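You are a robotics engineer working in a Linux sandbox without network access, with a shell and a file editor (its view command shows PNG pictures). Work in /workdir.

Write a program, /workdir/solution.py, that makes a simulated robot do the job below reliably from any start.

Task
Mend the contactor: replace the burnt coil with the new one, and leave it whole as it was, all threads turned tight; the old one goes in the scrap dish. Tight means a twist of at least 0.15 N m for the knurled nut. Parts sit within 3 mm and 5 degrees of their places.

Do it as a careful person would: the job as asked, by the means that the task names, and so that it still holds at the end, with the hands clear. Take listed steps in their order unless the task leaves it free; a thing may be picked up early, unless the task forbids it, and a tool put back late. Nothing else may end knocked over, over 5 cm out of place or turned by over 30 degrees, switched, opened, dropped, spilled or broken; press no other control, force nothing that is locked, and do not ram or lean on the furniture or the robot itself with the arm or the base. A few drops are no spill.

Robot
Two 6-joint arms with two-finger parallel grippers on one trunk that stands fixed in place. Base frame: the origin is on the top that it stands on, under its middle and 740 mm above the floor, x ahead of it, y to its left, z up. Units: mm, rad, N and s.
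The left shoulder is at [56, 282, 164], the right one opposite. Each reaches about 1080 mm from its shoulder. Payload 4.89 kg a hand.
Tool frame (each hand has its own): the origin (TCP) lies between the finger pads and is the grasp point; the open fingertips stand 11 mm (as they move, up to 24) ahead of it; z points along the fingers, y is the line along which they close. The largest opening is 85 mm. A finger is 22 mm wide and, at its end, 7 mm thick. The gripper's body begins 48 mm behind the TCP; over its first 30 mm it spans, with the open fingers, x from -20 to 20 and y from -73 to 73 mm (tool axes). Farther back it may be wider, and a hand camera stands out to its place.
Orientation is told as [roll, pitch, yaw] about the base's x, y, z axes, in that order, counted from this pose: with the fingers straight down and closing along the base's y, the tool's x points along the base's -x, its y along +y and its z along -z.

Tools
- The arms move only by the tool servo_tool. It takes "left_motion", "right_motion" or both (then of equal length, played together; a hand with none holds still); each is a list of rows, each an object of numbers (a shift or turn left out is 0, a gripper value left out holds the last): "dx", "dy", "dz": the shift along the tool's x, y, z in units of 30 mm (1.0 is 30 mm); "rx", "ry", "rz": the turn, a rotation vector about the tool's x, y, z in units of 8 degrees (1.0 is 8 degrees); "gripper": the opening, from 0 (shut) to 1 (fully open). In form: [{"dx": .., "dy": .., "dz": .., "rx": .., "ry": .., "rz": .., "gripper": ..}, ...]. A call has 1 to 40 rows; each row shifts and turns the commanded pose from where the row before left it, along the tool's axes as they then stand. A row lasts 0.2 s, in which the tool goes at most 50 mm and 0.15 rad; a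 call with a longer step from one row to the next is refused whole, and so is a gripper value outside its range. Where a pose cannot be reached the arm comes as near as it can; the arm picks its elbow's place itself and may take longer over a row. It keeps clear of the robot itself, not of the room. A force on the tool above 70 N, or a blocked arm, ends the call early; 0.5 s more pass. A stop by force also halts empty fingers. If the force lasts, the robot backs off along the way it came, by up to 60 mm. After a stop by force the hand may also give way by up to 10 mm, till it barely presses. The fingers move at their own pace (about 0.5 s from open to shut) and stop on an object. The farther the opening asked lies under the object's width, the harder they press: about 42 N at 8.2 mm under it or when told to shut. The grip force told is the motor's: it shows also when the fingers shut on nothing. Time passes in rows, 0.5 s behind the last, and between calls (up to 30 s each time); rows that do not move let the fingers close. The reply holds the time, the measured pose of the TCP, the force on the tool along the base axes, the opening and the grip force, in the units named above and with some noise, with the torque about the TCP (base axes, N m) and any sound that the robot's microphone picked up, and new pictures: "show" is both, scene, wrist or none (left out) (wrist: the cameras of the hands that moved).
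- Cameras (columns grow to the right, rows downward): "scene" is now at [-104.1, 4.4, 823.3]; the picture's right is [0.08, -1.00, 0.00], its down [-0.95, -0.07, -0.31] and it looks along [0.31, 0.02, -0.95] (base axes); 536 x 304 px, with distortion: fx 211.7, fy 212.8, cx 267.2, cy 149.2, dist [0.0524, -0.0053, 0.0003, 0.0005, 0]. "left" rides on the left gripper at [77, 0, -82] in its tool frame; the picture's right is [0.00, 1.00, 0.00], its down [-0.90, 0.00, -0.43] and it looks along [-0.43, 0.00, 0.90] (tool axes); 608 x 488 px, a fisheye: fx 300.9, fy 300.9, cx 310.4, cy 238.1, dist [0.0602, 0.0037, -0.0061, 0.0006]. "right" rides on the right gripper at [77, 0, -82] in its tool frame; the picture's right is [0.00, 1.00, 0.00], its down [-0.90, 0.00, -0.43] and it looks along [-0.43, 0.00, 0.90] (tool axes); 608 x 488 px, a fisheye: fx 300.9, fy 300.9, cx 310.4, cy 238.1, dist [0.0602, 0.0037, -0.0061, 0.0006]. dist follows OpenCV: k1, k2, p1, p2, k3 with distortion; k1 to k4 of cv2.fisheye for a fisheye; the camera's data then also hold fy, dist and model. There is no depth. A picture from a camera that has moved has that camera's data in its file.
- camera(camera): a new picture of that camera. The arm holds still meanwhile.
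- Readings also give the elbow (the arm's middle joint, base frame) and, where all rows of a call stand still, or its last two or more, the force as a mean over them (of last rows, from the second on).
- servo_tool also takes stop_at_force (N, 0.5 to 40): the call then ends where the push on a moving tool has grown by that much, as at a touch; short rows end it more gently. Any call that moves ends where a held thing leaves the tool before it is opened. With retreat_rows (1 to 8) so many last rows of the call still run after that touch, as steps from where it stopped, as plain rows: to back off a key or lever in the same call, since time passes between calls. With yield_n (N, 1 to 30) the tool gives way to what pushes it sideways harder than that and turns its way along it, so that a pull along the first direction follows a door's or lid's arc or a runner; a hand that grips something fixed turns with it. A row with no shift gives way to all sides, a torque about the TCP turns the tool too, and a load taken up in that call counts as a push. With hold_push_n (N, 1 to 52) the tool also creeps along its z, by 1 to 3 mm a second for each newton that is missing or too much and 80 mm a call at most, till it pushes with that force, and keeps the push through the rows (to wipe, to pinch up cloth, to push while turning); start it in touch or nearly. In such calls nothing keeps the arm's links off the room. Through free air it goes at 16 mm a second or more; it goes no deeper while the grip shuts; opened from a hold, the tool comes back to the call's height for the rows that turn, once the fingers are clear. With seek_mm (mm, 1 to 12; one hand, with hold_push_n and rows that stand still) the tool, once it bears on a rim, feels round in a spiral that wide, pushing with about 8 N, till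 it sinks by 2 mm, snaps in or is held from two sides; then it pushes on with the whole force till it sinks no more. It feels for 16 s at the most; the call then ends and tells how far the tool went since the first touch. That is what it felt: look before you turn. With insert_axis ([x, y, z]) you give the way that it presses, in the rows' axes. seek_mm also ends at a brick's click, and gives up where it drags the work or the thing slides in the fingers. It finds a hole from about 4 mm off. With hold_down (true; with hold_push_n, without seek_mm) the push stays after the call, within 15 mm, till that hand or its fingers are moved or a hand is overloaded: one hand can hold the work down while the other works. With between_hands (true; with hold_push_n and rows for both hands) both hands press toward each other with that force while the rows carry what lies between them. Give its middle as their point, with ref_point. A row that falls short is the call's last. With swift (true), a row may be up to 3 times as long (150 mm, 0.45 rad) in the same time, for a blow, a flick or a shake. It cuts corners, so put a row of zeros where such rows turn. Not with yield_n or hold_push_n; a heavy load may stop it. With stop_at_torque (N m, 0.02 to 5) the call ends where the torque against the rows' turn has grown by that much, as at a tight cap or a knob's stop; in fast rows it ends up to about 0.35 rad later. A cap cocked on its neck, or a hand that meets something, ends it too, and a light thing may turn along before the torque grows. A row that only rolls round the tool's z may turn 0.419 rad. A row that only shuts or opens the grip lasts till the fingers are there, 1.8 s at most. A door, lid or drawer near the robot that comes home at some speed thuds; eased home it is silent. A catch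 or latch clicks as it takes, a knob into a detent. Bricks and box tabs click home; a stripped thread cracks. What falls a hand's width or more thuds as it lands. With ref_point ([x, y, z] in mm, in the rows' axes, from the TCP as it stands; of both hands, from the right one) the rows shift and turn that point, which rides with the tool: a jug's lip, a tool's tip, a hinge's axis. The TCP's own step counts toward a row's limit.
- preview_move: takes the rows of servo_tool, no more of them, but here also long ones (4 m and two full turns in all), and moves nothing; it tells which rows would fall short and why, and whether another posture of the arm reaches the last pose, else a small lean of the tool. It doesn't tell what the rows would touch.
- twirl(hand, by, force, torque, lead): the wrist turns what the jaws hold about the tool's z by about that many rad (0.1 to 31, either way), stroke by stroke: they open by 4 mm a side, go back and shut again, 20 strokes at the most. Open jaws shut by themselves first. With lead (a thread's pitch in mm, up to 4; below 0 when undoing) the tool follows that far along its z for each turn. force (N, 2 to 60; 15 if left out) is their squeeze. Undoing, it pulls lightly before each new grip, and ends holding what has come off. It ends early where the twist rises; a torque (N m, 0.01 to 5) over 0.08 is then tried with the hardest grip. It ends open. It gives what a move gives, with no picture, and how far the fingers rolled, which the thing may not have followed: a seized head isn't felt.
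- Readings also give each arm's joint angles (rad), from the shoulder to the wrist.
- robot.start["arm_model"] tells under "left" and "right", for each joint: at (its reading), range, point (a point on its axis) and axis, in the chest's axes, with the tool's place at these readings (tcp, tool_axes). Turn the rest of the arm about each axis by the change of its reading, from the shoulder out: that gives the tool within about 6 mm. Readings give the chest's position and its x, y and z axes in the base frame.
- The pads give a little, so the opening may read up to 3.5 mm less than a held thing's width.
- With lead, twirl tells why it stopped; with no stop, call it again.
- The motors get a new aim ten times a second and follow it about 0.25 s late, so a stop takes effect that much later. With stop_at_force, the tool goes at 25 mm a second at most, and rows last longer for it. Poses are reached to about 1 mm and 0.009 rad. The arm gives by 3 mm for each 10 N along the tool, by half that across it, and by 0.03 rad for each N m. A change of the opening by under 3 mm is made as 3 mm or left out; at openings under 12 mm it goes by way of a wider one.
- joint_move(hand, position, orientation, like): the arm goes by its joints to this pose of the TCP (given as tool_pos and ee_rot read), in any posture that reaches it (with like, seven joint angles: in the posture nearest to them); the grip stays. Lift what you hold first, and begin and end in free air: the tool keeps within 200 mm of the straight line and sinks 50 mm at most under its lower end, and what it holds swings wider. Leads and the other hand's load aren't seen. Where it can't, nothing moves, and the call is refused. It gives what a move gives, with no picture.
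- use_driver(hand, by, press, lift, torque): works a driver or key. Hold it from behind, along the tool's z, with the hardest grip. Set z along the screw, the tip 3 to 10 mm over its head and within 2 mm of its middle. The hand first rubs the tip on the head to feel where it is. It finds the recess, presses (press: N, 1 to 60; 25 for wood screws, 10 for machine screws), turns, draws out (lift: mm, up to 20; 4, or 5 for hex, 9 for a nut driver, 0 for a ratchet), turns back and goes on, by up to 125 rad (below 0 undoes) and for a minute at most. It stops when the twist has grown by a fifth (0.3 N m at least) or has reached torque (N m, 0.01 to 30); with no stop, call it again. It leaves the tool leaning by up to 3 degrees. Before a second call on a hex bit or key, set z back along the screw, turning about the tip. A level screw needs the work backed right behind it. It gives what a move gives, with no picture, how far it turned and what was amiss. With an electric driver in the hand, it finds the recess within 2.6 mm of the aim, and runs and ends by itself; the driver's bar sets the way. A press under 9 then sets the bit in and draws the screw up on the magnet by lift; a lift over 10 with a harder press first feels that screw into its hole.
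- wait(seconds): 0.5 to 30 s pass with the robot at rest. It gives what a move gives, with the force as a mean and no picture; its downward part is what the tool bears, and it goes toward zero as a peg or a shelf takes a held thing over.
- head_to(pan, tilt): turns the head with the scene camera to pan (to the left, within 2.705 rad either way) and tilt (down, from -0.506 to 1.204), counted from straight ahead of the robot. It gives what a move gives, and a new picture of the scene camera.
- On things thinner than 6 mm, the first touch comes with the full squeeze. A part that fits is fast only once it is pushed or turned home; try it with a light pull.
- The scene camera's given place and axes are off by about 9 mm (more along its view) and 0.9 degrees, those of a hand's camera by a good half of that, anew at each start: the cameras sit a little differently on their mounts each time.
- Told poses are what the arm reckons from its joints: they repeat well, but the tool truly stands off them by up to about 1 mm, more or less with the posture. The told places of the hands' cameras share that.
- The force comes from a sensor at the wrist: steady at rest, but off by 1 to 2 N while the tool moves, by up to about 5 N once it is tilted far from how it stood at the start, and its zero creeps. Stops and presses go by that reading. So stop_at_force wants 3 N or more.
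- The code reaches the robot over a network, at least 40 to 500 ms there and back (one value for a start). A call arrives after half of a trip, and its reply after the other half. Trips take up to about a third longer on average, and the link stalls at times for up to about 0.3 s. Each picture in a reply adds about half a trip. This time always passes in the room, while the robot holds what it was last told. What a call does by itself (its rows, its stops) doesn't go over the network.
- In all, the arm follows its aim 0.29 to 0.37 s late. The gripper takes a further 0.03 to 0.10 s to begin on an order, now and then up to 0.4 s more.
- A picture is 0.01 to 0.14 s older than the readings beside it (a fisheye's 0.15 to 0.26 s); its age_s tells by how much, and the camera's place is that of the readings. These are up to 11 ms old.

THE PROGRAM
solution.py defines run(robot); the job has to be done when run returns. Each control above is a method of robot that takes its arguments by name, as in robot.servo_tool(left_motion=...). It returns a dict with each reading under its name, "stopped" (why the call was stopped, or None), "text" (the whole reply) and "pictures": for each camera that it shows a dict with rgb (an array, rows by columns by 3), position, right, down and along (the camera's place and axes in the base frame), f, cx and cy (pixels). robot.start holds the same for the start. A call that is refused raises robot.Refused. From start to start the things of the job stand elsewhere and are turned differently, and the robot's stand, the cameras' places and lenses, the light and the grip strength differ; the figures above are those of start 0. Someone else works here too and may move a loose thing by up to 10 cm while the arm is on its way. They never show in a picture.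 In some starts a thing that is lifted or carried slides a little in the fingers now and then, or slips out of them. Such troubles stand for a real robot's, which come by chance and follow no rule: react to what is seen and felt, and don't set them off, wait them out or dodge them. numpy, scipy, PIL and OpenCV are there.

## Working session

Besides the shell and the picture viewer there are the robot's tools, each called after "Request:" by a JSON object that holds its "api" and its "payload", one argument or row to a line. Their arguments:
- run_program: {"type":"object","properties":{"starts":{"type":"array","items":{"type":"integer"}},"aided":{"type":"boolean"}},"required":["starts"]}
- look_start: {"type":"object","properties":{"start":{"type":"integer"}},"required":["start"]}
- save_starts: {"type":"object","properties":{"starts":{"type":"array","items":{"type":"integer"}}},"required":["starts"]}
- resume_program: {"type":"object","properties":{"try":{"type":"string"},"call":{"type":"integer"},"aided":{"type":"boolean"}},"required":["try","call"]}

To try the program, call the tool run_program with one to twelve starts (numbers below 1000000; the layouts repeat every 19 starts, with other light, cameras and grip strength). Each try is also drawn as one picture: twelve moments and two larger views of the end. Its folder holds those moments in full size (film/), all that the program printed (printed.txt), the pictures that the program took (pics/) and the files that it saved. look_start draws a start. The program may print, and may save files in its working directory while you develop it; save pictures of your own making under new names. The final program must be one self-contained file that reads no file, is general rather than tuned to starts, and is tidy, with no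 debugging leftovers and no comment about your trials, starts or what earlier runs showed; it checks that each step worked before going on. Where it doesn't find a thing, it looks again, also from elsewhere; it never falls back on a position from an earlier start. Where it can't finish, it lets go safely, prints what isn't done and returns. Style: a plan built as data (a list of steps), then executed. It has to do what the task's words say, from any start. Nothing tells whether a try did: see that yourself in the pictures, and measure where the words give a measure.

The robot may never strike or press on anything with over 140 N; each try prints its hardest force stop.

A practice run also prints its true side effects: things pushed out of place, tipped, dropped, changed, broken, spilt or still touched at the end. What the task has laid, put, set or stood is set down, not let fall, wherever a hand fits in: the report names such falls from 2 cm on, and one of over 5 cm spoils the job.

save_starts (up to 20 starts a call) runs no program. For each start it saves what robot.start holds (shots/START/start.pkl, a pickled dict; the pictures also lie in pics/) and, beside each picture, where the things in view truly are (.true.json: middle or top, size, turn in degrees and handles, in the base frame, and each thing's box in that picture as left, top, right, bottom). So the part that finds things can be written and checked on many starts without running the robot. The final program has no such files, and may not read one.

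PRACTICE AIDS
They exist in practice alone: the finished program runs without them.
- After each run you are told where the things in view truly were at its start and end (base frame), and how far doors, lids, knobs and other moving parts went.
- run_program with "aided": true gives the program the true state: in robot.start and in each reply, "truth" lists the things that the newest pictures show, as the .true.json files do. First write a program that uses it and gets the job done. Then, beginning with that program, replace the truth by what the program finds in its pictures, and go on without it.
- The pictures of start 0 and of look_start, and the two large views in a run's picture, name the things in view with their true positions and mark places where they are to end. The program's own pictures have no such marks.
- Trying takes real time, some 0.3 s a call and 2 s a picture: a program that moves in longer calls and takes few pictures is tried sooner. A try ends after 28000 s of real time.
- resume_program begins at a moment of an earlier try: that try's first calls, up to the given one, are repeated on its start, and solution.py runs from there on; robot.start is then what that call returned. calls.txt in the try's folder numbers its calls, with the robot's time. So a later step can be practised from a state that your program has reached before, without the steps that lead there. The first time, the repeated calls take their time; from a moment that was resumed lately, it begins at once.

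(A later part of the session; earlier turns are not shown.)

```bash
cd /workdir; ls; ls runs; wc -l src/*.py; cat src/10_motion.py
```

```text
dev
pics
runs
shots
solution.py
src
start0
tmp
002_start1
003_start12
004_start12
005_start12
006_start12
007_start12
008_start12
009_start12
010_start7
011_start7
011_start8
011_start9
012_start12
  302 src/10_motion.py
  419 src/30_job_aided.py
  721 total
"""Mend the contactor: take it apart, swap the burnt coil for the new one and build it up again.

Units are mm, rad and N. A pose of the tool is [x, y, z, yaw, pitch] in the base frame. A part's
frame has its origin in the middle of its foot and its y axis along the line on which it is gripped.
"""
from dataclasses import dataclass, field
from itertools import product

import cv2
import numpy as np
from scipy import ndimage
from scipy.optimize import least_squares
from scipy.spatial.transform import Rotation

PI = np.pi
UP = np.array([0.0, 0.0, 1.0])
TOOL_DOWN = np.diag([-1.0, 1.0, -1.0])
CAMERA_AT = np.array([77.0, 0.0, -82.0])
FULL_OPEN = 85.0
WRIST_TURN = 2.95


class Failure(Exception):
    """A step cannot be finished."""


class Lost(Exception):
    """The part has left the fingers."""


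# ---------------------------------------------------------------- geometry

def turn(yaw):
    c, s = np.cos(yaw), np.sin(yaw)
    return np.array([[c, -s, 0], [s, c, 0], [0, 0, 1.0]])


def wrap(angle, period=2 * PI):
    return (angle + period / 2) % period - period / 2


def tool_axes(poses):
    poses = np.asarray(poses, float)
    return Rotation.from_euler('ZY', poses[..., 3:5]).as_matrix() @ TOOL_DOWN


def frame(position, axes=np.eye(3)):
    out = np.eye(4)
    out[:3, :3], out[:3, 3] = axes, position
    return out


def tool_frame(pose):
    return frame(pose[:3], tool_axes(pose))


def carry(place, points):
    return np.asarray(points, float) @ place[:3, :3].T + place[:3, 3]


def yaw_of(place):
    return np.arctan2(place[1, 0], place[0, 0])


def tilt_of(place):
    return np.arccos(np.clip(place[2, 2], -1, 1))


def raised(pose, by):
    return np.asarray(pose, float) + [0, 0, by, 0, 0]


def between(start, end, shift, swing):
    """Poses from start (left out) to end, at most shift and swing apart."""
    step = np.asarray(end, float) - start
    count = int(np.ceil(max(np.linalg.norm(step[:3]) / shift, np.hypot(*step[3:]) / swing, 1)))
    return start + step * np.arange(1, count + 1)[:, None] / count


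def grid_points(xs, ys, zs):
    return np.array(list(product(xs, ys, zs)), float)


def block(place, low, high):
    """Distance function of a box."""
    middle, half = (np.add(low, high)) / 2, np.subtract(high, low) / 2

    def distance(points):
        out = np.abs((points - place[:3, 3]) @ place[:3, :3] - middle) - half
        return np.linalg.norm(np.maximum(out, 0), axis=-1) + np.minimum(out.max(-1), 0)
    return distance


def rod(start, end, radius):
    """Distance function of a rod with round ends; start and end may be given for each pose."""
    start = np.asarray(start, float)[..., None, :]
    along = np.asarray(end, float)[..., None, :] - start

    def distance(points):
        share = np.clip(((points - start) * along).sum(-1) / (along ** 2).sum(-1), 0, 1)
        return np.linalg.norm(points - start - share[..., None] * along, axis=-1) - radius
    return distance


def drum(xy, radius, top):
    """Distance function of an upright cylinder on the table."""
    def distance(points):
        return np.maximum(np.linalg.norm(points[..., :2] - xy, axis=-1) - radius, points[..., 2] - top)
    return distance


CAMERA_STAND = [drum([0, 0], 51, 62), drum([0, 0], 33, 90),
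                block(np.eye(4), [-105, -25, 84], [67, 25, 106]),
                rod([-8, 0, 105], [-165, 0, 800], 23)]


# ---------------------------------------------------------------- the arm

def fingertip(width):
    """How far the fingertips stand ahead of the TCP."""
    return 24 - 13 * (width / FULL_OPEN) ** 2.6


def gripper_points(width):
    """Points on the skin of the gripper and its camera, in the tool frame."""
    tip, pad = fingertip(width), width / 2
    knuckle, root = np.array([pad + 31, tip - 46]), np.array([64 + width / 10, -84])
    side = [(11, pad, tip), (11, pad + 7, tip), (11, pad + 13, tip - 7), (11, pad + 13, tip - 20),
            (11, pad + 13, tip - 35), (18, pad + 15, tip - 42), (20, 20, -48), (20, 40, -75)]
    side += [(18, *(knuckle + share * (root - knuckle))) for share in (0, 0.33, 0.67, 1)]
    points = [(sx * x, sy * y, z) for x, y, z in side for sx in (-1, 0, 1) for sy in (-1, 1)]
    points += [(38 * np.cos(a), 38 * np.sin(a), z) for a in np.arange(12) * PI / 6
               for z in (-92, -120, -150, -190)]
    return np.vstack([points, grid_points([-56], [-20, 0, 20], [-78, -122]),
                      grid_points([58, 78, 96], [-17, 17], [-74, -112])])


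class Hand:
    """One arm with its gripper: keeps track of the commanded pose and moves in straight lines."""

    def __init__(self, robot, side):
        self.robot, self.side = robot, side
        self.inward = -1 if side == 'left' else 1
        model = robot.start['arm_model'][side]
        joints = np.array(model['point'])
        self.height = robot.start['chest position'][2]
        self.base = joints[0, :2]
        self.hand_length = np.linalg.norm(joints[5] - model['tcp']) ** 2 - 100 ** 2
        self.hand_length = np.sqrt(self.hand_length)
        self.offset = abs((joints[5] - joints[0]) @ model['axis'][1])
        self.mount = np.zeros(6)
        self.part = self.hold = None
        self.reply = robot.start
        self.aim = self.pose

    def reading(self, name):
        return np.array(self.reply[f'{self.side}_{name}'], float)

    @property
    def width(self):
        return float(self.reading('width'))

    @property
    def place(self):
        axes = Rotation.from_euler('xyz', self.reading('ee_rot')).as_matrix() @ TOOL_DOWN
        return frame(self.reading('tool_pos'), axes)

    @property
    def pose(self):
        angles, (_, pitch, yaw) = self.reading('joint angles'), self.reading('ee_rot')
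        wound = self.inward * (angles[0] - angles[6])
        return np.r_[self.reading('tool_pos'), wound + wrap(yaw - wound), pitch]

    def posture(self, poses):
        """The arm at these poses: its joints' places, its heading, and its slack to the limits."""
        poses = np.atleast_2d(poses)
        along = tool_axes(poses)[:, :, 2]
        wrist = poses[:, :3] - self.hand_length * along
        out = wrist[:, :2] - self.base
        radius = np.maximum(np.hypot(*out.T), self.offset + 1)
        heading = np.arctan2(out[:, 1], out[:, 0]) - self.inward * np.arcsin(self.offset / radius)
        ahead = np.c_[np.cos(heading), np.sin(heading), 0 * heading]
        across = self.inward * np.cross(UP, ahead)
        link = self.inward * np.cross(along, across)
        bend = wrist - 100 * link / np.linalg.norm(link, axis=1, keepdims=True)
        hub = np.r_[self.base, self.height]
        reach = np.c_[((bend - hub) * ahead).sum(1), bend[:, 2] - self.height]
        span = np.hypot(*reach.T)
        lift = np.arctan2(reach[:, 1], reach[:, 0]) + np.arccos(
            np.clip((425 ** 2 + span ** 2 - 392 ** 2) / (2 * 425 * span), -1, 1))
        elbow = hub + 425 * (np.cos(lift)[:, None] * ahead + np.sin(lift)[:, None] * UP)
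        slack = np.minimum.reduce([span - 122, 790 - span, (2.9 - lift) * 200,
                                   (WRIST_TURN - np.abs(poses[:, 3] - heading)) * 1000 + 25])
        return dict(hub=hub, across=across, elbow=elbow, bend=bend, wrist=wrist,
                    heading=heading, slack=slack)

    def upper_arm(self, arm):
        """Distance functions of the base, the shoulder and the upper arm."""
        hub, across = arm['hub'], arm['across']
        return [drum(self.base, 76, 100), rod(hub + 0 * across, hub + 150 * across, 62),
                rod(hub + 138 * across, arm['elbow'] + 138 * across, 52)]

    def forearm_points(self, arm):
        """Middles of balls of 45 mm radius that fill the forearm and the wrist."""
        bend, wrist, across = arm['bend'], arm['wrist'], arm['across']
        end = bend - self.offset * across
        balls = [end + share * (arm['elbow'] - end) for share in (0, 0.2, 0.4, 0.6)]
        balls += [end - 15 * across, bend - 65 * across, bend, (bend + wrist) / 2, wrist, wrist + 25 * UP]
        return np.stack(balls, 1)

    def body(self):
        """Distance functions of the whole arm as it stands."""
        arm = self.posture(self.aim)
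        return self.upper_arm(arm) + [rod(arm['elbow'], arm['bend'] - self.offset * arm['across'], 55),
                                      rod(arm['bend'], arm['wrist'], 90), rod(arm['wrist'], self.aim[:3], 95)]

    def clearance(self, poses, width, obstacles, load=()):
        """For each pose, the least gap between the arm (with a load) and anything else."""
        poses = np.atleast_2d(poses)
        arm = self.posture(poses)
        skin = np.vstack([gripper_points(width), np.reshape(load, (-1, 3))])
        skin = poses[:, None, :3] + skin @ tool_axes(poses).transpose(0, 2, 1)
        balls = self.forearm_points(arm)
        gaps = [arm['slack']] + [shape(skin).min(1) for shape in self.upper_arm(arm)]
        for shape in obstacles:
            gaps += [shape(skin).min(1), shape(balls).min(1) - 45]
        return np.min(gaps, 0)

    def wound(self, pose):
        """The same pose with its yaw brought into the wrist's range."""
        pose = np.array(pose, float)
        heading = self.posture(pose)['heading'][0]
        pose[3] = heading + wrap(pose[3] - heading)
        return pose

    def rows_to(self, pose, step=45.0):
        """Rows that lead straight from the commanded pose to this one, which they make the commanded one."""
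        rolls = np.allclose(np.delete(pose - self.aim, 3), 0) and abs(pose[4]) < 1e-9
        rows = []
        for goal in between(self.aim, pose, step, 0.41 if rolls else 0.14):
            axes = tool_axes(self.aim)
            shift = axes.T @ (goal - self.aim)[:3] / 30
            swing = Rotation.from_matrix(axes.T @ tool_axes(goal)).as_rotvec() / np.radians(8)
            rows.append({key: float(value) for key, value in zip(('dx', 'dy', 'dz', 'rx', 'ry', 'rz'),
                                                                 np.r_[shift, swing]) if abs(value) > 1e-9})
            self.aim = goal
        return rows

    def play(self, rows, **options):
        """Runs the rows; returns why they were stopped, or None."""
        for first in range(0, len(rows), 40):
            self.reply = self.robot.servo_tool(**{f'{self.side}_motion': rows[first:first + 40]}, **options)
            if self.reply['stopped']:
                self.aim = np.r_[self.pose[:4], self.aim[4] if abs(self.pose[4] - self.aim[4]) < 0.02
                                 else self.pose[4]]
                if 'left the tool' in self.reply['stopped']:
                    raise Lost(self.reply['stopped'])
                return self.reply['stopped']
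        return None

    def follow(self, poses, step=45.0, width=None):
        """Moves through free air along these poses and checks that the tool has arrived."""
        rows = [row for pose in poses for row in self.rows_to(np.asarray(pose, float), step)]
        if width is not None:
            rows[0]['gripper'] = width / FULL_OPEN
        goal = self.aim
        stopped = self.play(rows + [{}, {}])
        miss = self.pose - goal
        if stopped or np.linalg.norm(miss[:3]) > 5 or abs(miss[3]) > 0.06:
            self.reset()
            raise Failure(f'the arm did not get to {np.round(goal, 1)} ({stopped})')

    def reset(self):
        """Makes the commanded pose known again after a call that changed it by itself."""
        self.aim = self.pose
        self.aim[4] *= abs(self.aim[4]) > 0.05
        try:
            self.reply = self.robot.joint_move(hand=self.side, position=self.aim[:3].tolist(),
                                               orientation=[0, float(self.aim[4]), float(wrap(self.aim[3]))],
                                               like=self.reading('joint angles').tolist())
        except self.robot.Refused:
            pass

    def settle(self, pose):
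        """Comes to a pose exactly, in short steps from above that each take out the last one's error."""
        for height in (4.0, 2.0, 0.0):
            goal = raised(pose, height)
            self.follow([goal], step=20)
            self.aim = self.aim + (height < 4) * (self.pose - goal) * [1, 1, 1, 0, 0] * (0.6 if height else 0.3)

    def feel_to(self, pose, force=4.0, step=4.0):
        """Moves straight toward a pose and stops at a touch; tells whether there was one."""
        start, goal = self.aim, np.asarray(pose, float)
        if not self.play(self.rows_to(goal, step), stop_at_force=force):
            return False
        line = goal - start
        self.aim = start + line * np.clip((self.pose - start)[:3] @ line[:3] / (line[:3] @ line[:3]), 0, 1)
        return True

    def grip(self, width):
        self.play([{'gripper': width / FULL_OPEN}])
        return self.width
```

```bash
cd /workdir; cat src/30_job_aided.py; cat dev/util.py
```

```text
# ---------------------------------------------------------------- the job

@dataclass
class Kind:
    size: tuple
    grip: float
    symmetry: float
    seat: float
    entry: float

NUT = Kind((24, 24, 18), 28.5, 0, 86, 100)
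COVER = Kind((80, 56, 62), 56, 2 * PI, 24, 100)
ARMATURE = Kind((49, 40, 36), 42, PI, 38, 46)
COIL = Kind((35, 38, 28), 36, PI, 16, 42)
STUDS = [(-31, 19), (31, -19)]
THREAD_PITCH = 0.8
THREAD_TURN = 39.5


@dataclass
class Part:
    name: str
    kind: Kind
    place: np.ndarray = None
    home: tuple = (0, 0)
    built_in: bool = True

    def shape(self):
        x, y, z = self.kind.size
        return block(self.place, [-x / 2, -y / 2, 0], [x / 2, y / 2, z])

    def points(self):
        x, y, z = self.kind.size
        return grid_points([-x / 2, 0, x / 2], [-y / 2, 0, y / 2], [0, z / 2, z])


class Job:
    def __init__(self, robot):
        self.robot = robot
        self.hand, self.idle = Hand(robot, 'left'), Hand(robot, 'right')
        self.contactor = self.dish = self.leaflet = None
        self.parts = {p.name: p for p in [
            Part('near nut', NUT, home=STUDS[0]), Part('far nut', NUT, home=STUDS[1]), Part('cover', COVER),
            Part('armature', ARMATURE), Part('burnt coil', COIL), Part('new coil', COIL, built_in=False)]}
        self.n = 0

    def obstacles(self, without=()):
        shapes = CAMERA_STAND + self.idle.body()
        if self.leaflet is not None:
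            for side in (-1, 1):
                lean = frame([side * 96, 0, 0], Rotation.from_euler('y', -side * 0.348).as_matrix())
                shapes.append(block(self.leaflet @ lean, [-4, -212, 0], [4, 212, 284]))
        if self.contactor is not None:
            shapes.append(block(self.contactor, [-60, -55, 0], [60, 55, 6]))
            if 'contactor' not in without:
                shapes.append(block(self.contactor, [-43, -31, 0], [43, 31, 104]))
        if self.dish is not None and 'dish' not in without:
            shapes.append(block(self.dish, [-65, -55, 0], [65, 55, 28]))
        return shapes + [p.shape() for p in self.parts.values() if p.place is not None and not p.built_in
                         and p is not self.hand.part and p.name not in without]

    def load(self):
        hand = self.hand
        return carry(hand.hold, hand.part.points()) if hand.part else ()

    def travel(self, goal, width=None):
        """Goes up, across and down to a pose, by the lowest way that is clear."""
        hand = self.hand
        start, goal = hand.aim, np.asarray(goal, float)
        obstacles, opening = self.obstacles(), max(hand.width, width or 0)
        hubs = [None] + ([] if self.contactor is None else [self.contactor[:2, 3]])
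        ways = []
        for rise, hub, share in product((0, 25, 50, 80, 120, 170, 240), hubs, (None, 0, 1)):
            height = max(start[2], goal[2]) + rise
            first, last = np.r_[start[:2], height, start[3:]], np.r_[goal[:2], height, goal[3:]]
            way = [first]
            if hub is not None:
                way += [np.r_[hub, height, (end[3:] if share is not None else (first + last)[3:] / 2)]
                        for end in ([first, last] if share == 0 else [first])]
            elif share is not None:
                way.append(np.r_[(first, last)[share][:3], (last, first)[share][3:]])
            way.append(last)
            poses = np.vstack([first] + [between(a, b, 12, 0.12) for a, b in zip(way, way[1:])])
            gap = hand.clearance(poses, opening, obstacles, self.load()).min()
            ends = np.vstack([between(first, start, 15, 1), between(last, goal, 15, 1)])
            gap = min(gap, hand.clearance(ends, opening, self.obstacles(['contactor', 'dish', *self.parts])).min() + 10)
            ways.append((gap, way))
            if gap >= 12:
                break
        gap, way = max(ways, key=lambda entry: entry[0])
        if gap < 2:
            raise Failure(f'there is no clear way to {np.round(goal, 1)}')
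        stops = [pose for before, pose in zip([start] + way, way + [goal]) if not np.allclose(before, pose)]
        hand.follow(stops or [goal], width=width)

    # ---- seeing (aided)
    def look(self, tag):
        r = self.robot.camera(camera=self.hand.side)
        self.truth = r['truth']
        self.n += 1
        r['state'] = {k: v for k, v in self.hand.reply.items() if k not in ('pictures', 'truth')}
        r['tag'] = tag
        pickle.dump(r, open(f'v{self.n:03d}_{tag.replace(" ", "_")}.pkl', 'wb'))

    def true(self, name, near=None):
        name = {'near nut': 'knurled nut', 'far nut': 'knurled nut', 'cover': 'contactor cover'}.get(name, name)
        ts = [t for t in self.truth if t['name'] == name]
        if not ts:
            return None
        t = min(ts, key=lambda t: np.linalg.norm(np.array(t['centre']) - near[:3, 3]) if near is not None else 0)
        if t['tilt'] > 3: log('TILTED', t)
        return frame([*t['centre'][:2], t['centre'][2] - t['size'][2] / 2], turn(np.radians(t['yaw'] + 90 * ('coil' in name or name in('armature','contactor cover','contactor leaflet')))))

    def survey(self):
        hand, idle = self.hand, self.idle
        for h in (idle, hand):
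            h.follow([np.r_[h.aim[:2], 390, 0, 0]])
        idle.follow([[idle.base[0] + 340, idle.base[1] - idle.inward * 30, 390, 0, 0]])
        idle.aim = idle.pose
        found = {t['name']: t for t in self.robot.start['truth']}
        for i, pose in enumerate([[260, 150, 350, 0, 0.2], [260, -40, 350, 0, 0.2]]):
            hand.follow([pose]); self.look(f'survey{i}')
            found.update({t['name']: t for t in self.truth})
            if i == 0: hand.reset()
        self.truth = list(found.values())
        self.contactor = self.true('cover'); self.contactor[2, 3] = 0
        self.leaflet, self.dish = self.true('contactor leaflet'), self.true('scrap dish')
        self.parts['new coil'].place = self.true('new coil')
        for part in self.parts.values():
            if part.built_in:
                part.place = self.seat(part)
        c = self.contactor[:3, 3]
        for i, (dx, dy, z, yaw, pitch) in enumerate([(0, -35, 150, 0, 0), (0, 35, 150, 0, 0), (0, 0, 135, 1.3, 0), (10, 0, 190, 0, 0.35), (0, 0, 135, -1.3, 0), (0, 0, 135, -2.6, 0), (0, 0, 130, 0, 0)]):
            self.travel(np.r_[c[:2] + [dx, dy], z, yaw, pitch]); self.look(f'cal{i}')

    def seat(self, part):
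        return self.contactor @ frame([*part.home, part.kind.seat])

    def find(self, part, tag='find'):
        self.look(f'{tag} {part.name}')
        place = self.true(part.name, part.place)
        if place is None:
            raise Failure('not seen ' + part.name)
        moved = np.linalg.norm(place[:3, 3] - part.place[:3, 3])
        if moved > 3: log('MOVED', part.name, np.round(part.place[:3, 3]), round(np.degrees(yaw_of(part.place))), '->', place[:3, 3], round(np.degrees(yaw_of(place))), 'tcp', np.round(self.hand.pose[:3]))
        part.place = place
        return moved

    def check_hold(self, tag):
        hand = self.hand
        self.look(f'{tag} {hand.part.name}')
        place = self.true(hand.part.name, hand.place @ hand.hold)
        if hand.part.kind is NUT: place[:3, :3] = (hand.place @ hand.hold)[:3, :3]
        else:
            want = yaw_of(hand.place @ hand.hold)
            place[:3, :3] = turn(want + wrap(yaw_of(place) - want, PI))
        hold = np.linalg.inv(hand.place) @ place
        if np.linalg.norm(hold[:3, 3] - hand.hold[:3, 3]) > 1.8:
            log('SLID', hand.part.name, np.round(hand.hold[:3, 3], 1), '->', np.round(hold[:3, 3], 1), hand.width)
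        if hand.width < min(hand.part.kind.size[:2]) - 4: raise Lost('width')
        hand.hold = hold

    # ---- handling
    def grasps(self, part):
        """Ways to take a part, as (pose, opening, straight), the best first."""
        hand, kind, yaw = self.hand, part.kind, yaw_of(part.place)
        found = []
        obstacles = self.obstacles([part.name] + ['contactor'] * part.built_in)
        quarters = np.arange(12) / 3 if kind is NUT else range(4)
        for quarter, pitch, spare in product(quarters, (0, 0.3, -0.3, 0.55, -0.55), (16, 9)):
            straight = (kind is NUT or quarter % 2 == 0) and pitch == 0
            opening = kind.size[1 if kind is NUT or quarter % 2 == 0 else 0] + spare
            if opening > FULL_OPEN or part.built_in and not straight:
                continue
            pose = np.r_[part.place[:3, 3], (0 if kind is NUT else yaw) + quarter * PI / 2, pitch]
            pose[:3] += kind.size[2] / 2 * UP - (kind.grip - kind.size[2] / 2) * tool_axes(pose)[:, 2] + 8 * abs(pitch) * UP
            pose = hand.wound(pose)
            above = pose - np.r_[45 * tool_axes(pose)[:, 2], 0, 0]
            gap = hand.clearance(between(above, pose, 15, 1), opening, obstacles).min()
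            gap = min(gap, hand.clearance(above, opening, obstacles)[0])
            score = min(gap, 14) + 8 * straight - 3 * abs(pitch) + 0.2 * spare - 0.8 * abs(pose[3])
            if gap > 2:
                found.append((score, pose, opening, straight))
        return [entry[1:] for entry in sorted(found, key=lambda entry: -entry[0])]

    def take(self, part):
        hand = self.hand
        for _ in range(6):
            grasps = self.grasps(part)
            if not grasps:
                raise Failure(f'the fingers do not fit round the {part.name}')
            pose, opening, straight = grasps[0]
            along = np.r_[tool_axes(pose)[:, 2], 0, 0]
            back = part.kind.size[2] - part.kind.grip + fingertip(opening) + 18
            self.travel(pose - back * along, width=opening)
            if self.find(part) > 2.5:
                continue
            hand.settle(pose - (back - 10) * along)
            if hand.feel_to(pose, step=8):
                log('TOUCH on the way down', hand.pose)
                hand.follow([pose - back * along])
                self.find(part)
                continue
            hand.grip(0)
            if abs(hand.width - (opening - 12.5)) > 6:
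                log('BAD WIDTH', hand.width)
                hand.grip(opening); hand.follow([pose - back * along]); self.find(part)
                continue
            hand.part, hand.hold = part, np.linalg.inv(hand.place) @ part.place
            return straight
        raise Failure(f'could not take the {part.name}')

    def lift(self, by):
        hand = self.hand
        if hand.feel_to(raised(hand.aim, by), force=15, step=10):
            log('LIFT stuck', hand.reply['stopped'][:80])
        hand.part.built_in = False
        self.check_hold('lifted')

    def pose_for(self, place):
        """The pose of the tool that brings the held part to a place."""
        hand = self.hand
        yaw = hand.aim[3] + yaw_of(place) - yaw_of(tool_frame(hand.aim) @ hand.hold)
        pose = hand.wound(np.r_[place[:3, 3], yaw, hand.aim[4]])
        pose[:3] -= tool_axes(pose) @ hand.hold[:3, 3]
        return hand.wound(pose)

    def free_place(self, part):
        hand, obstacles = self.hand, self.obstacles()
        middle = self.contactor[:2, 3]
        best = []
        for dx, dy in product(range(-200, 121, 20), range(-260, 261, 20)):
            place = frame([*(middle + [dx, dy]), 0], turn(0 if part.kind is not NUT else yaw_of(tool_frame(np.r_[0,0,0,0,0]) @ hand.hold)))
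            if place[0, 3] < 100: continue
            points = carry(place, part.points())
            room = min(shape(points).min() for shape in obstacles)
            if room < 25: continue
            pose = self.pose_for(place)
            gap = hand.clearance([pose, raised(pose, 60)], part.kind.size[1] + 16, obstacles).min()
            if gap > 10:
                best.append((min(gap, 35) + min(room, 55) - 0.12 * np.hypot(dx, dy), place))
        if not best:
            raise Failure('no free place')
        return max(best, key=lambda e: e[0])[1]

    def set_down(self, place, above=14):
        hand = self.hand
        part = hand.part
        self.travel(raised(self.pose_for(place), above))
        self.check_hold('carried')
        pose = self.pose_for(place)
        pose[:2] = hand.aim[:2]; pose[3] = hand.aim[3]
        hand.follow([raised(pose, 6)])
        touched = hand.feel_to(raised(pose, -5), force=3.5, step=2)
        log('set', part.name, touched, np.round(hand.pose[2] - pose[2], 1))
        self.release()
        self.find(part, 'parked')

    def release(self, rise=None):
        hand = self.hand
        part = hand.part
        part.place = hand.place @ hand.hold
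        hand.grip(hand.width + 12)
        hand.part = None
        along = np.r_[tool_axes(hand.aim)[:, 2], 0, 0]
        hand.follow([hand.aim - (rise or part.kind.size[2] - part.kind.grip + 45) * along], step=20)

    def stroke_range(self, pose):
        hand = self.hand
        heading = hand.posture(pose)['heading'][0]
        yaws = heading + np.linspace(-WRIST_TURN, WRIST_TURN, 60)
        poses = np.tile(pose, (60, 1)); poses[:, 3] = yaws
        runs, count = ndimage.label(hand.clearance(poses, 36, self.obstacles(['contactor'])) > 15)
        if not count:
            raise Failure('no room to turn')
        yaws = yaws[runs == 1 + np.argmax(np.bincount(runs)[1:])]
        return yaws[0], yaws[-1]

    def spin(self, total, low, high):
        """Turns a nut by strokes, counterclockwise (undoing) if total is above 0; ends gripping it."""
        hand = self.hand
        count = int(np.ceil(abs(total) / (high - low)))
        stroke = total / count
        begin = (low + high - stroke) / 2
        rise = THREAD_PITCH * stroke / (2 * PI)
        for index in range(count):
            rows = [{'gripper': 34 / FULL_OPEN}] + hand.rows_to(np.r_[hand.aim[:3], begin, 0]) + [{}, {'gripper': 0.0}]
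            rows += hand.rows_to(raised(hand.aim, rise)) + hand.rows_to(np.r_[hand.aim[:3], begin + stroke, 0]) + [{}]
            stopped = hand.play(rows)
            log('stroke', round(stroke, 2), np.round(hand.pose, 2), hand.reading('wrist_force'), hand.reading('torque'), hand.width, hand.reading('finger_force'), stopped)

    def unscrew(self, part):
        hand = self.hand
        pose = np.r_[part.place[:3, 3] + NUT.grip * UP, 0, 0]
        low, high = self.stroke_range(pose)
        pose[3] = low
        self.travel(raised(pose, 28), width=38)
        self.find(part)
        hand.settle(raised(pose, 16))
        hand.feel_to(pose, step=8)
        self.spin(THREAD_TURN + 1.5, low, high)
        for _ in range(4):
            pose = hand.aim
            if not hand.feel_to(raised(pose, 5), force=4, step=1.5):
                break
            log('still on', hand.pose)
            hand.follow([pose]); self.spin(3, low, high)
        else:
            raise Failure('nut stuck')
        hand.part, hand.hold = part, np.linalg.inv(tool_frame(pose)) @ frame(part.place[:3, 3] + 5 * UP, turn(0))
        self.lift(22)
        self.set_down(self.free_place(part))

    def take_out(self, part):
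        self.take(part)
        self.lift(108 - part.kind.seat)

    def remove(self, part):
        self.take_out(part)
        self.set_down(self.free_place(part))

    def scrap(self, part):
        self.take_out(part)
        self.look('dish')
        hand = self.hand
        def options():
            obstacles = self.obstacles(['dish'])
            for yaw in np.arange(8) * PI / 4:
                place = frame(self.dish[:3, 3] + 4 * UP, turn(yaw))
                pose = self.pose_for(place)
                yield min(hand.clearance([pose, raised(pose, 50)], 52, obstacles).min(), 25) - abs(pose[3] - hand.aim[3]), place
        for _ in range(3):
            place = max(options(), key=lambda e: e[0])[1]
            self.travel(raised(self.pose_for(place), 45)); self.look('dish')
            dish = self.true('scrap dish'); moved = np.linalg.norm(dish[:3, 3] - self.dish[:3, 3]); self.dish = dish
            if moved < 5: break
            log('MOVED dish', moved)
        keep, self.dish = self.dish, None
        self.set_down(place)
        self.dish = keep

    def fit(self, part):
        hand, kind = self.hand, part.kind
        while not self.take(part):
            log('relocate'); self.lift(15); self.set_down(self.free_place(part)); self.travel(np.r_[hand.aim[:4], 0])
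        self.lift(15)
        seat = self.seat(part)
        def goal():
            period = kind.symmetry or 0.01
            yaw = yaw_of(tool_frame(np.r_[0, 0, 0, 0, 0]) @ hand.hold)
            return self.pose_for(seat @ frame([0, 0, 0], turn(yaw + wrap(yaw_of(seat) - yaw, period) - yaw_of(seat))))
        self.travel(raised(goal(), 112 - kind.seat))
        self.check_hold('over')
        hand.settle(raised(goal(), kind.entry + 4 - kind.seat))
        self.check_hold('entry')
        hand.settle(raised(goal(), kind.entry + 2 - kind.seat))
        pose = goal()
        touched = hand.feel_to(np.r_[hand.aim[:2], pose[2] - 4, hand.aim[3:]], force=4 if kind is NUT else 6, step=2.5 if kind is NUT else 4)
        log('fit', part.name, touched, np.round(hand.pose - pose, 2), hand.reading('wrist_force'))
        self.check_hold('in')
        part.built_in = True
        if kind is not NUT:
            self.release(rise=125 - hand.aim[2])
            self.find(part, 'seated')

    def screw_on(self, part):
        hand = self.hand
        self.fit(part)
        hand.part = None
        low, high = self.stroke_range(hand.aim)
        hand.grip(34)
        hand.follow([np.r_[hand.aim[:2], NUT.seat + 5 + NUT.grip, hand.aim[3:]]])
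        self.spin(-(THREAD_TURN - 7), low, high)
        hand.grip(34)
        hand.follow([np.r_[hand.aim[:3], min(high, (low + high) / 2 + 1.6), 0]])
        self.look('spun')
        log('spun', self.true(part.name, self.seat(part))[:3, 3])
        for _ in range(4):
            hand.reply = self.robot.twirl(hand=hand.side, by=12.0, force=15, torque=0.25, lead=THREAD_PITCH)
            log('twirl', hand.reply['stopped'], hand.reply['fingers rolled'], hand.reply['strokes'], np.round(hand.pose, 2))
            if hand.reply['stopped']: break
        hand.reset()
        hand.follow([raised(hand.aim, 30)])
        part.place = self.seat(part)
        self.find(part, 'tight')


PLAN = [('unscrew', 'near nut'), ('unscrew', 'far nut'), ('remove', 'cover'), ('remove', 'armature'),
        ('scrap', 'burnt coil'), ('fit', 'new coil'), ('fit', 'armature'), ('fit', 'cover'),
        ('screw_on', 'near nut'), ('screw_on', 'far nut')]

import pickle, traceback
LOG = open('log.txt', 'w')
def log(*a):
    print(JOB.hand.reply['time_s'], *a, file=LOG, flush=True)
    if str(a[0])[:3].isupper(): print(JOB.hand.reply['time_s'], *a)

def run(robot):
    global JOB
    JOB = job = Job(robot)
    try:
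        job.survey()
        for action, name in PLAN:
            log('step', action, name)
            for attempt in range(3):
                try:
                    getattr(job, action)(job.parts[name]); break
                except Lost as e:
                    hand = job.hand
                    log('LOST', name, action, e, np.round(hand.pose), hand.reply['text'].split('\n')[-3:-1])
                    hand.part = None; hand.aim = hand.pose; hand.reset(); robot.wait(seconds=1); job.look('lost')
                    hand.follow([np.r_[hand.aim[:2], 250, hand.aim[3:]]], width=85); job.look('lost2')
                    log('LIES', [t for t in job.truth if name.split()[-1] in t['name']])
                    return
        job.hand.follow([raised(job.hand.aim, 80)])
        print('DONE')
    except Failure as e:
        log('FAIL', e, traceback.format_exc()[-500:])
import pickle,cv2,numpy as np
def load(f,hand=None):
    r=pickle.load(open(f,'rb'))
    ps=r['pictures'] if 'pictures' in r else {'x':r}
    return ps[hand] if hand else list(ps.values())[0]
def project(p,X):
    X=np.asarray(X,float); M=np.array([p['right'],p['down'],p['along']])
    c=(X-p['position'])@M.T
    k=p['dist']
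    if p['model']=='fisheye':
        r=np.hypot(c[...,0],c[...,1]); t=np.arctan2(r,c[...,2]); t2=t*t
        td=t*(1+t2*(k[0]+t2*(k[1]+t2*(k[2]+t2*k[3])))); s=td/np.maximum(r,1e-9)
        return np.stack([p['f']*c[...,0]*s+p['cx'],p['fy']*c[...,1]*s+p['cy']],-1)
    x=c[...,0]/c[...,2]; y=c[...,1]/c[...,2]; r2=x*x+y*y
    s=1+r2*(k[0]+r2*(k[1]+r2*k[4]))
    return np.stack([p['f']*(x*s+2*k[2]*x*y+k[3]*(r2+2*x*x))+p['cx'],p['fy']*(y*s+k[2]*(r2+2*y*y)+2*k[3]*x*y)+p['cy']],-1)
def plane(p,o,u,v,w,h,res=4):
    a=(np.arange(int(w*res))+.5)/res-w/2; b=(np.arange(int(h*res))+.5)/res-h/2
    X=np.asarray(o,float)+a[None,:,None]*np.asarray(u,float)+b[:,None,None]*np.asarray(v,float)
    q=project(p,X).astype(np.float32)
    return cv2.remap(p['rgb'],q[...,0],q[...,1],cv2.INTER_CUBIC)
def top(p,c,z,w=120,h=120,res=4):
    return plane(p,[c[0],c[1],z],[0,-1,0],[-1,0,0],w,h,res)
def save(f,im): cv2.imwrite(f,im[:,:,::-1] if im.ndim==3 else im)
def grid(ims,n):
    ims=list(ims)
    while len(ims)%n: ims.append(ims[0]*0)
    return np.vstack([np.hstack(ims[i:i+n]) for i in range(0,len(ims),n)])
def box_edges(lo,hi):
    import itertools
    c=[np.array(p,float) for p in itertools.product(*zip(lo,hi))]
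    return [(a,b) for i,a in enumerate(c) for b in c[i+1:] if (a!=b).sum()==1]
def ring(c,r,n=24):
    t=np.linspace(0,2*np.pi,n+1); P=np.array(c)+r*np.stack([np.cos(t),np.sin(t),0*t],1)
    return list(zip(P[:-1],P[1:]))
def overlay(p,edges,centre,half=100,z=3,col=(255,0,0)):
    c=project(p,centre).astype(int); im=cv2.copyMakeBorder(p['rgb'],300,300,300,300,0)[c[1]+300-half:c[1]+300+half,c[0]+300-half:c[0]+300+half]
    im=cv2.resize(im,None,fx=z,fy=z,interpolation=cv2.INTER_CUBIC)
    for a,b in edges:
        q=(project(p,np.linspace(a,b,8))-(c-half)+.5)*z-.5
        cv2.polylines(im,[np.round(q*16).astype(np.int32)],False,col,1,cv2.LINE_AA,4)
    return im[::-1,::-1]
```

Request:
{"api": "run_program", "payload": {
  "starts": [0,1,2,3,4,5],
  "aided": true
}}

```text
start 0: the program ran to its end; ended at 289 s after 112 calls; force stops 0; side effects: con coil burnt is still touched; picture: runs/013_start0/film.png
truly, at the start (base frame, mm): new coil middle [278.0, -18.0, 14.0], turned 99.0 degrees; contactor cover middle [160.0, 40.0, 55.0], turned -90.0 degrees; knurled nut middle [129.0, 59.0, 95.0], turned -90.0 degrees; knurled nut middle [191.0, 21.0, 95.0], turned -90.0 degrees; con scrap top [130.0, -149.0, 4.0], turned 156.0 degrees; contactor leaflet middle [434.0, 31.0, 133.0], turned -85.0 degrees
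truly, at the end (base frame, mm): new coil middle [278.0, -18.0, 14.0], turned 99.0 degrees; armature middle [280.0, -121.0, 18.0], turned -90.0 degrees; contactor cover middle [260.0, 299.0, 31.0], turned -90.0 degrees; knurled nut middle [159.0, 181.0, 9.0], turned -9.0 degrees; knurled nut middle [239.0, 181.0, 9.0], turned -13.0 degrees; burnt coil middle [129.0, -149.0, 138.0], turned -135.0 degrees; con scrap top [130.0, -149.0, 4.0], turned 156.0 degrees; scrap dish middle [130.0, -149.0, 14.0], turned 156.0 degrees; contactor leaflet middle [434.0, 31.0, 133.0], turned -85.0 degrees
288.5 FAIL the arm did not get to [ 129.3 -149.4   84.5   -0.8    0. ] (None)   File "solution.py", line 637, in scrap
    self.travel(raised(self.pose_for(place), 45)); self.look('dish')
    ~~~~~~~~~~~^^^^^^^^^^^^^^^^^^^^^^^^^^^^^^^^^^
  File "solution.py", line 397, in travel
    hand.follow(stops or [goal], width=width)
    ~~~~~~~~~~~^^^^^^^^^^^^^^^^^^^^^^^^^^^^^^
  File "solution.py", line 271, in follow
    raise Failure(f'the arm did not get to {np.round(goal, 1)} ({stopped})')
<run_path>.Failure: the arm did not get to [ 129.3 -149.4   84.5   -0.8    0. ] (None)

start 1: the program ran to its end; ended at 321 s after 143 calls; force stops 0; side effects: none; picture: runs/013_start1/film.png
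truly, at the start (base frame, mm): new coil middle [104.0, 15.0, 14.0], turned 96.0 degrees; contactor cover middle [260.0, -10.0, 55.0], turned -90.0 degrees; knurled nut middle [229.0, 9.0, 95.0], turned -90.0 degrees; knurled nut middle [291.0, -29.0, 95.0], turned -90.0 degrees; con scrap top [265.0, -249.0, 4.0], turned 116.0 degrees; contactor leaflet middle [498.0, -3.0, 133.0], turned -81.0 degrees; scrap dish middle [265.0, -249.0, 14.0], turned 116.0 degrees
truly, at the end (base frame, mm): new coil middle [260.0, -1.0, 38.0], turned -89.0 degrees; armature middle [262.0, 230.0, 18.0], turned -91.0 degrees; contactor cover middle [141.0, 131.0, 31.0], turned -91.0 degrees; knurled nut middle [261.0, 130.0, 9.0], turned -21.0 degrees; knurled nut middle [140.0, -110.0, 9.0], turned -24.0 degrees; burnt coil middle [264.0, -249.0, 18.0], turned 134.0 degrees; con scrap top [265.0, -249.0, 4.0], turned 116.0 degrees; contactor leaflet middle [498.0, -3.0, 133.0], turned -81.0 degrees; scrap dish middle [265.0, -249.0, 14.0], turned 116.0 degrees
224.4 SLID cover [-0.3  0.2 55.6] -> [-0.9 -0.5 70. ] 56.0
297.9 SLID new coil [ 0.3 -0.1 36.8] -> [-0.9  0.1 48.5] 37.1
315.3 LOST new coil fit stopped in row 2 (left hand): the held thing left the tool; the commanded pose is now the measured one [259. -10.  87.  -0.   0.] ['chest axes: [[1.0, 0.0, 0.0], [0.0, 1.0, 0.0], [0.0, 0.0, 1.0]]', 'head pan, tilt: [-0.609, 1.201]']
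320.2 LIES [{'name': 'new coil', 'centre': [260.0, -1.0, 38.0], 'size': [38.0, 46.0, 28.0], 'yaw': -89.0, 'tilt': 38, 'foot_top_z': [15.0, 61.0]}, {'name': 'burnt coil', 'centre': [264.0, -249.0, 18.0], 'size': [38.0, 46.0, 28.0], 'yaw': 134.0, 'tilt': 0, 'foot_top_z': [4.0, 32.0]}]

start 2: the program ran to its end; ended at 211 s after 77 calls; force stops 0; side effects: con cover is still touched; picture: runs/013_start2/film.png
truly, at the start (base frame, mm): new coil middle [66.0, 117.0, 14.0], turned -18.0 degrees; contactor cover middle [160.0, 40.0, 55.0], turned -90.0 degrees; knurled nut middle [129.0, 59.0, 95.0], turned -90.0 degrees; knurled nut middle [191.0, 21.0, 95.0], turned -90.0 degrees; con scrap top [105.0, -154.0, 4.0], turned -46.0 degrees; contactor leaflet middle [373.0, 161.0, 133.0], turned -99.0 degrees
truly, at the end (base frame, mm): new coil middle [66.0, 117.0, 14.0], turned -18.0 degrees; armature middle [160.0, 40.0, 56.0], turned -90.0 degrees; contactor cover middle [160.0, 40.0, 138.0], turned -90.0 degrees; knurled nut middle [160.0, 180.0, 9.0], turned -10.0 degrees; knurled nut middle [200.0, -80.0, 9.0], turned -15.0 degrees; burnt coil middle [160.0, 40.0, 30.0], turned -90.0 degrees; con scrap top [105.0, -154.0, 4.0], turned -46.0 degrees; contactor leaflet middle [373.0, 161.0, 133.0], turned -99.0 degrees; scrap dish middle [105.0, -154.0, 14.0], turned -46.0 degrees
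211.1 FAIL no free place Traceback (most recent call last):
  File "solution.py", line 710, in run
    getattr(job, action)(job.parts[name]); break
    ~~~~~~~~~~~~~~~~~~~~^^^^^^^^^^^^^^^^^
  File "solution.py", line 623, in remove
    self.set_down(self.free_place(part))
                  ~~~~~~~~~~~~~~~^^^^^^
  File "solution.py", line 546, in free_place
    raise Failure('no free place')
<run_path>.Failure: no free place

start 3: the program ran to its end; ended at 646 s after 259 calls; force stops 0; side effects: none; picture: runs/013_start3/film.png
truly, at the start (base frame, mm): new coil middle [156.0, -18.0, 14.0], turned -32.0 degrees; contactor cover middle [260.0, 90.0, 55.0], turned -90.0 degrees; knurled nut middle [229.0, 109.0, 95.0], turned -90.0 degrees; knurled nut middle [291.0, 71.0, 95.0], turned -90.0 degrees; con scrap top [290.0, -67.0, 4.0], turned -119.0 degrees; contactor leaflet middle [533.0, 115.0, 133.0], turned -92.0 degrees; scrap dish middle [290.0, -67.0, 14.0], turned -119.0 degrees
truly, at the end (base frame, mm): contactor cover middle [260.0, 90.0, 55.0], turned -90.0 degrees; knurled nut middle [229.0, 109.0, 95.0], turned -52.0 degrees; knurled nut middle [291.0, 71.0, 95.0], turned -60.0 degrees; burnt coil middle [290.0, -67.0, 18.0], turned -90.0 degrees; con scrap top [290.0, -67.0, 4.0], turned -119.0 degrees; scrap dish middle [290.0, -67.0, 14.0], turned -119.0 degrees; contactor leaflet middle [533.0, 115.0, 133.0], turned -92.0 degrees
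DONE

start 4: the program ran to its end; ended at 665 s after 259 calls; force stops 0; side effects: none; picture: runs/013_start4/film.png
truly, at the start (base frame, mm): new coil middle [178.0, -120.0, 14.0], turned -160.0 degrees; contactor cover middle [260.0, -10.0, 55.0], turned -90.0 degrees; knurled nut middle [229.0, 9.0, 95.0], turned -90.0 degrees; knurled nut middle [291.0, -29.0, 95.0], turned -90.0 degrees; con scrap top [340.0, -178.0, 4.0], turned -106.0 degrees; contactor leaflet middle [554.0, -112.0, 133.0], turned -91.0 degrees
truly, at the end (base frame, mm): contactor cover middle [260.0, -10.0, 55.0], turned -90.0 degrees; knurled nut middle [229.0, 9.0, 95.0], turned -17.0 degrees; knurled nut middle [291.0, -29.0, 95.0], turned -46.0 degrees; burnt coil middle [340.0, -179.0, 18.0], turned -90.0 degrees; con scrap top [340.0, -178.0, 4.0], turned -106.0 degrees; scrap dish middle [340.0, -178.0, 14.0], turned -106.0 degrees; contactor leaflet middle [554.0, -112.0, 133.0], turned -91.0 degrees
213.9 SLID far nut [ 0.1 -0.  28.4] -> [ 1.2  1.2 27.1] 22.0
242.9 SLID cover [-0.4  0.6 56.3] -> [ 0.2  0.4 62.5] 56.2
403.2 SLID cover [ 0.   0.5 56.7] -> [-0.5  0.8 59.6] 56.2
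560.9 SLID far nut [-0.   1.  28.2] -> [ 0.2  1.  26.4] 22.0
DONE

start 5: the program ran to its end; ended at 124 s after 45 calls; force stops 0; side effects: none; picture: runs/013_start5/film.png
truly, at the start (base frame, mm): new coil middle [173.0, -32.0, 14.0], turned 43.0 degrees; contactor cover middle [310.0, 40.0, 55.0], turned -90.0 degrees; knurled nut middle [279.0, 59.0, 95.0], turned -90.0 degrees; knurled nut middle [341.0, 21.0, 95.0], turned -90.0 degrees; con scrap top [341.0, -227.0, 4.0], turned -101.0 degrees; contactor leaflet middle [595.0, 18.0, 133.0], turned -93.0 degrees; scrap dish middle [341.0, -227.0, 14.0], turned -101.0 degrees
truly, at the end (base frame, mm): new coil middle [173.0, -32.0, 14.0], turned 43.0 degrees; contactor cover middle [310.0, 40.0, 55.0], turned -90.0 degrees; knurled nut middle [291.0, 144.0, 10.0], turned -134.0 degrees; knurled nut middle [341.0, 21.0, 95.0], turned -90.0 degrees; con scrap top [341.0, -227.0, 4.0], turned -101.0 degrees; contactor leaflet middle [595.0, 18.0, 133.0], turned -93.0 degrees; scrap dish middle [341.0, -227.0, 14.0], turned -101.0 degrees
117.8 TILTED {'name': 'knurled nut', 'centre': [310.0, 179.0, 69.0], 'size': [24.0, 24.0, 18.0], 'yaw': -21.0, 'tilt': 47, 'foot_top_z': [53.0, 86.0]}
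117.8 SLID near nut [-0.4 -0.4 27.8] -> [ -0.6  -1.6 -18.8] 17.8
117.8 LOST near nut unscrew width [309. 181.  41.   0.   0.] ['chest position: [0.0, 0.2, 164.1]', 'chest axes: [[1.0, 0.0, 0.0], [0.0, 1.0, 0.0], [0.0, 0.0, 1.0]]']
123.8 LIES [{'name': 'knurled nut', 'centre': [291.0, 144.0, 10.0], 'size': [24.0, 24.0, 18.0], 'yaw': -134.0, 'tilt': 62, 'foot_top_z': [-8.0, 28.0]}, {'name': 'knurled nut', 'centre': [341.0, 21.0, 95.0], 'size': [24.0, 24.0, 18.0], 'yaw': -90.0, 'tilt': 0, 'foot_top_z': [86.0, 104.0]}]
```

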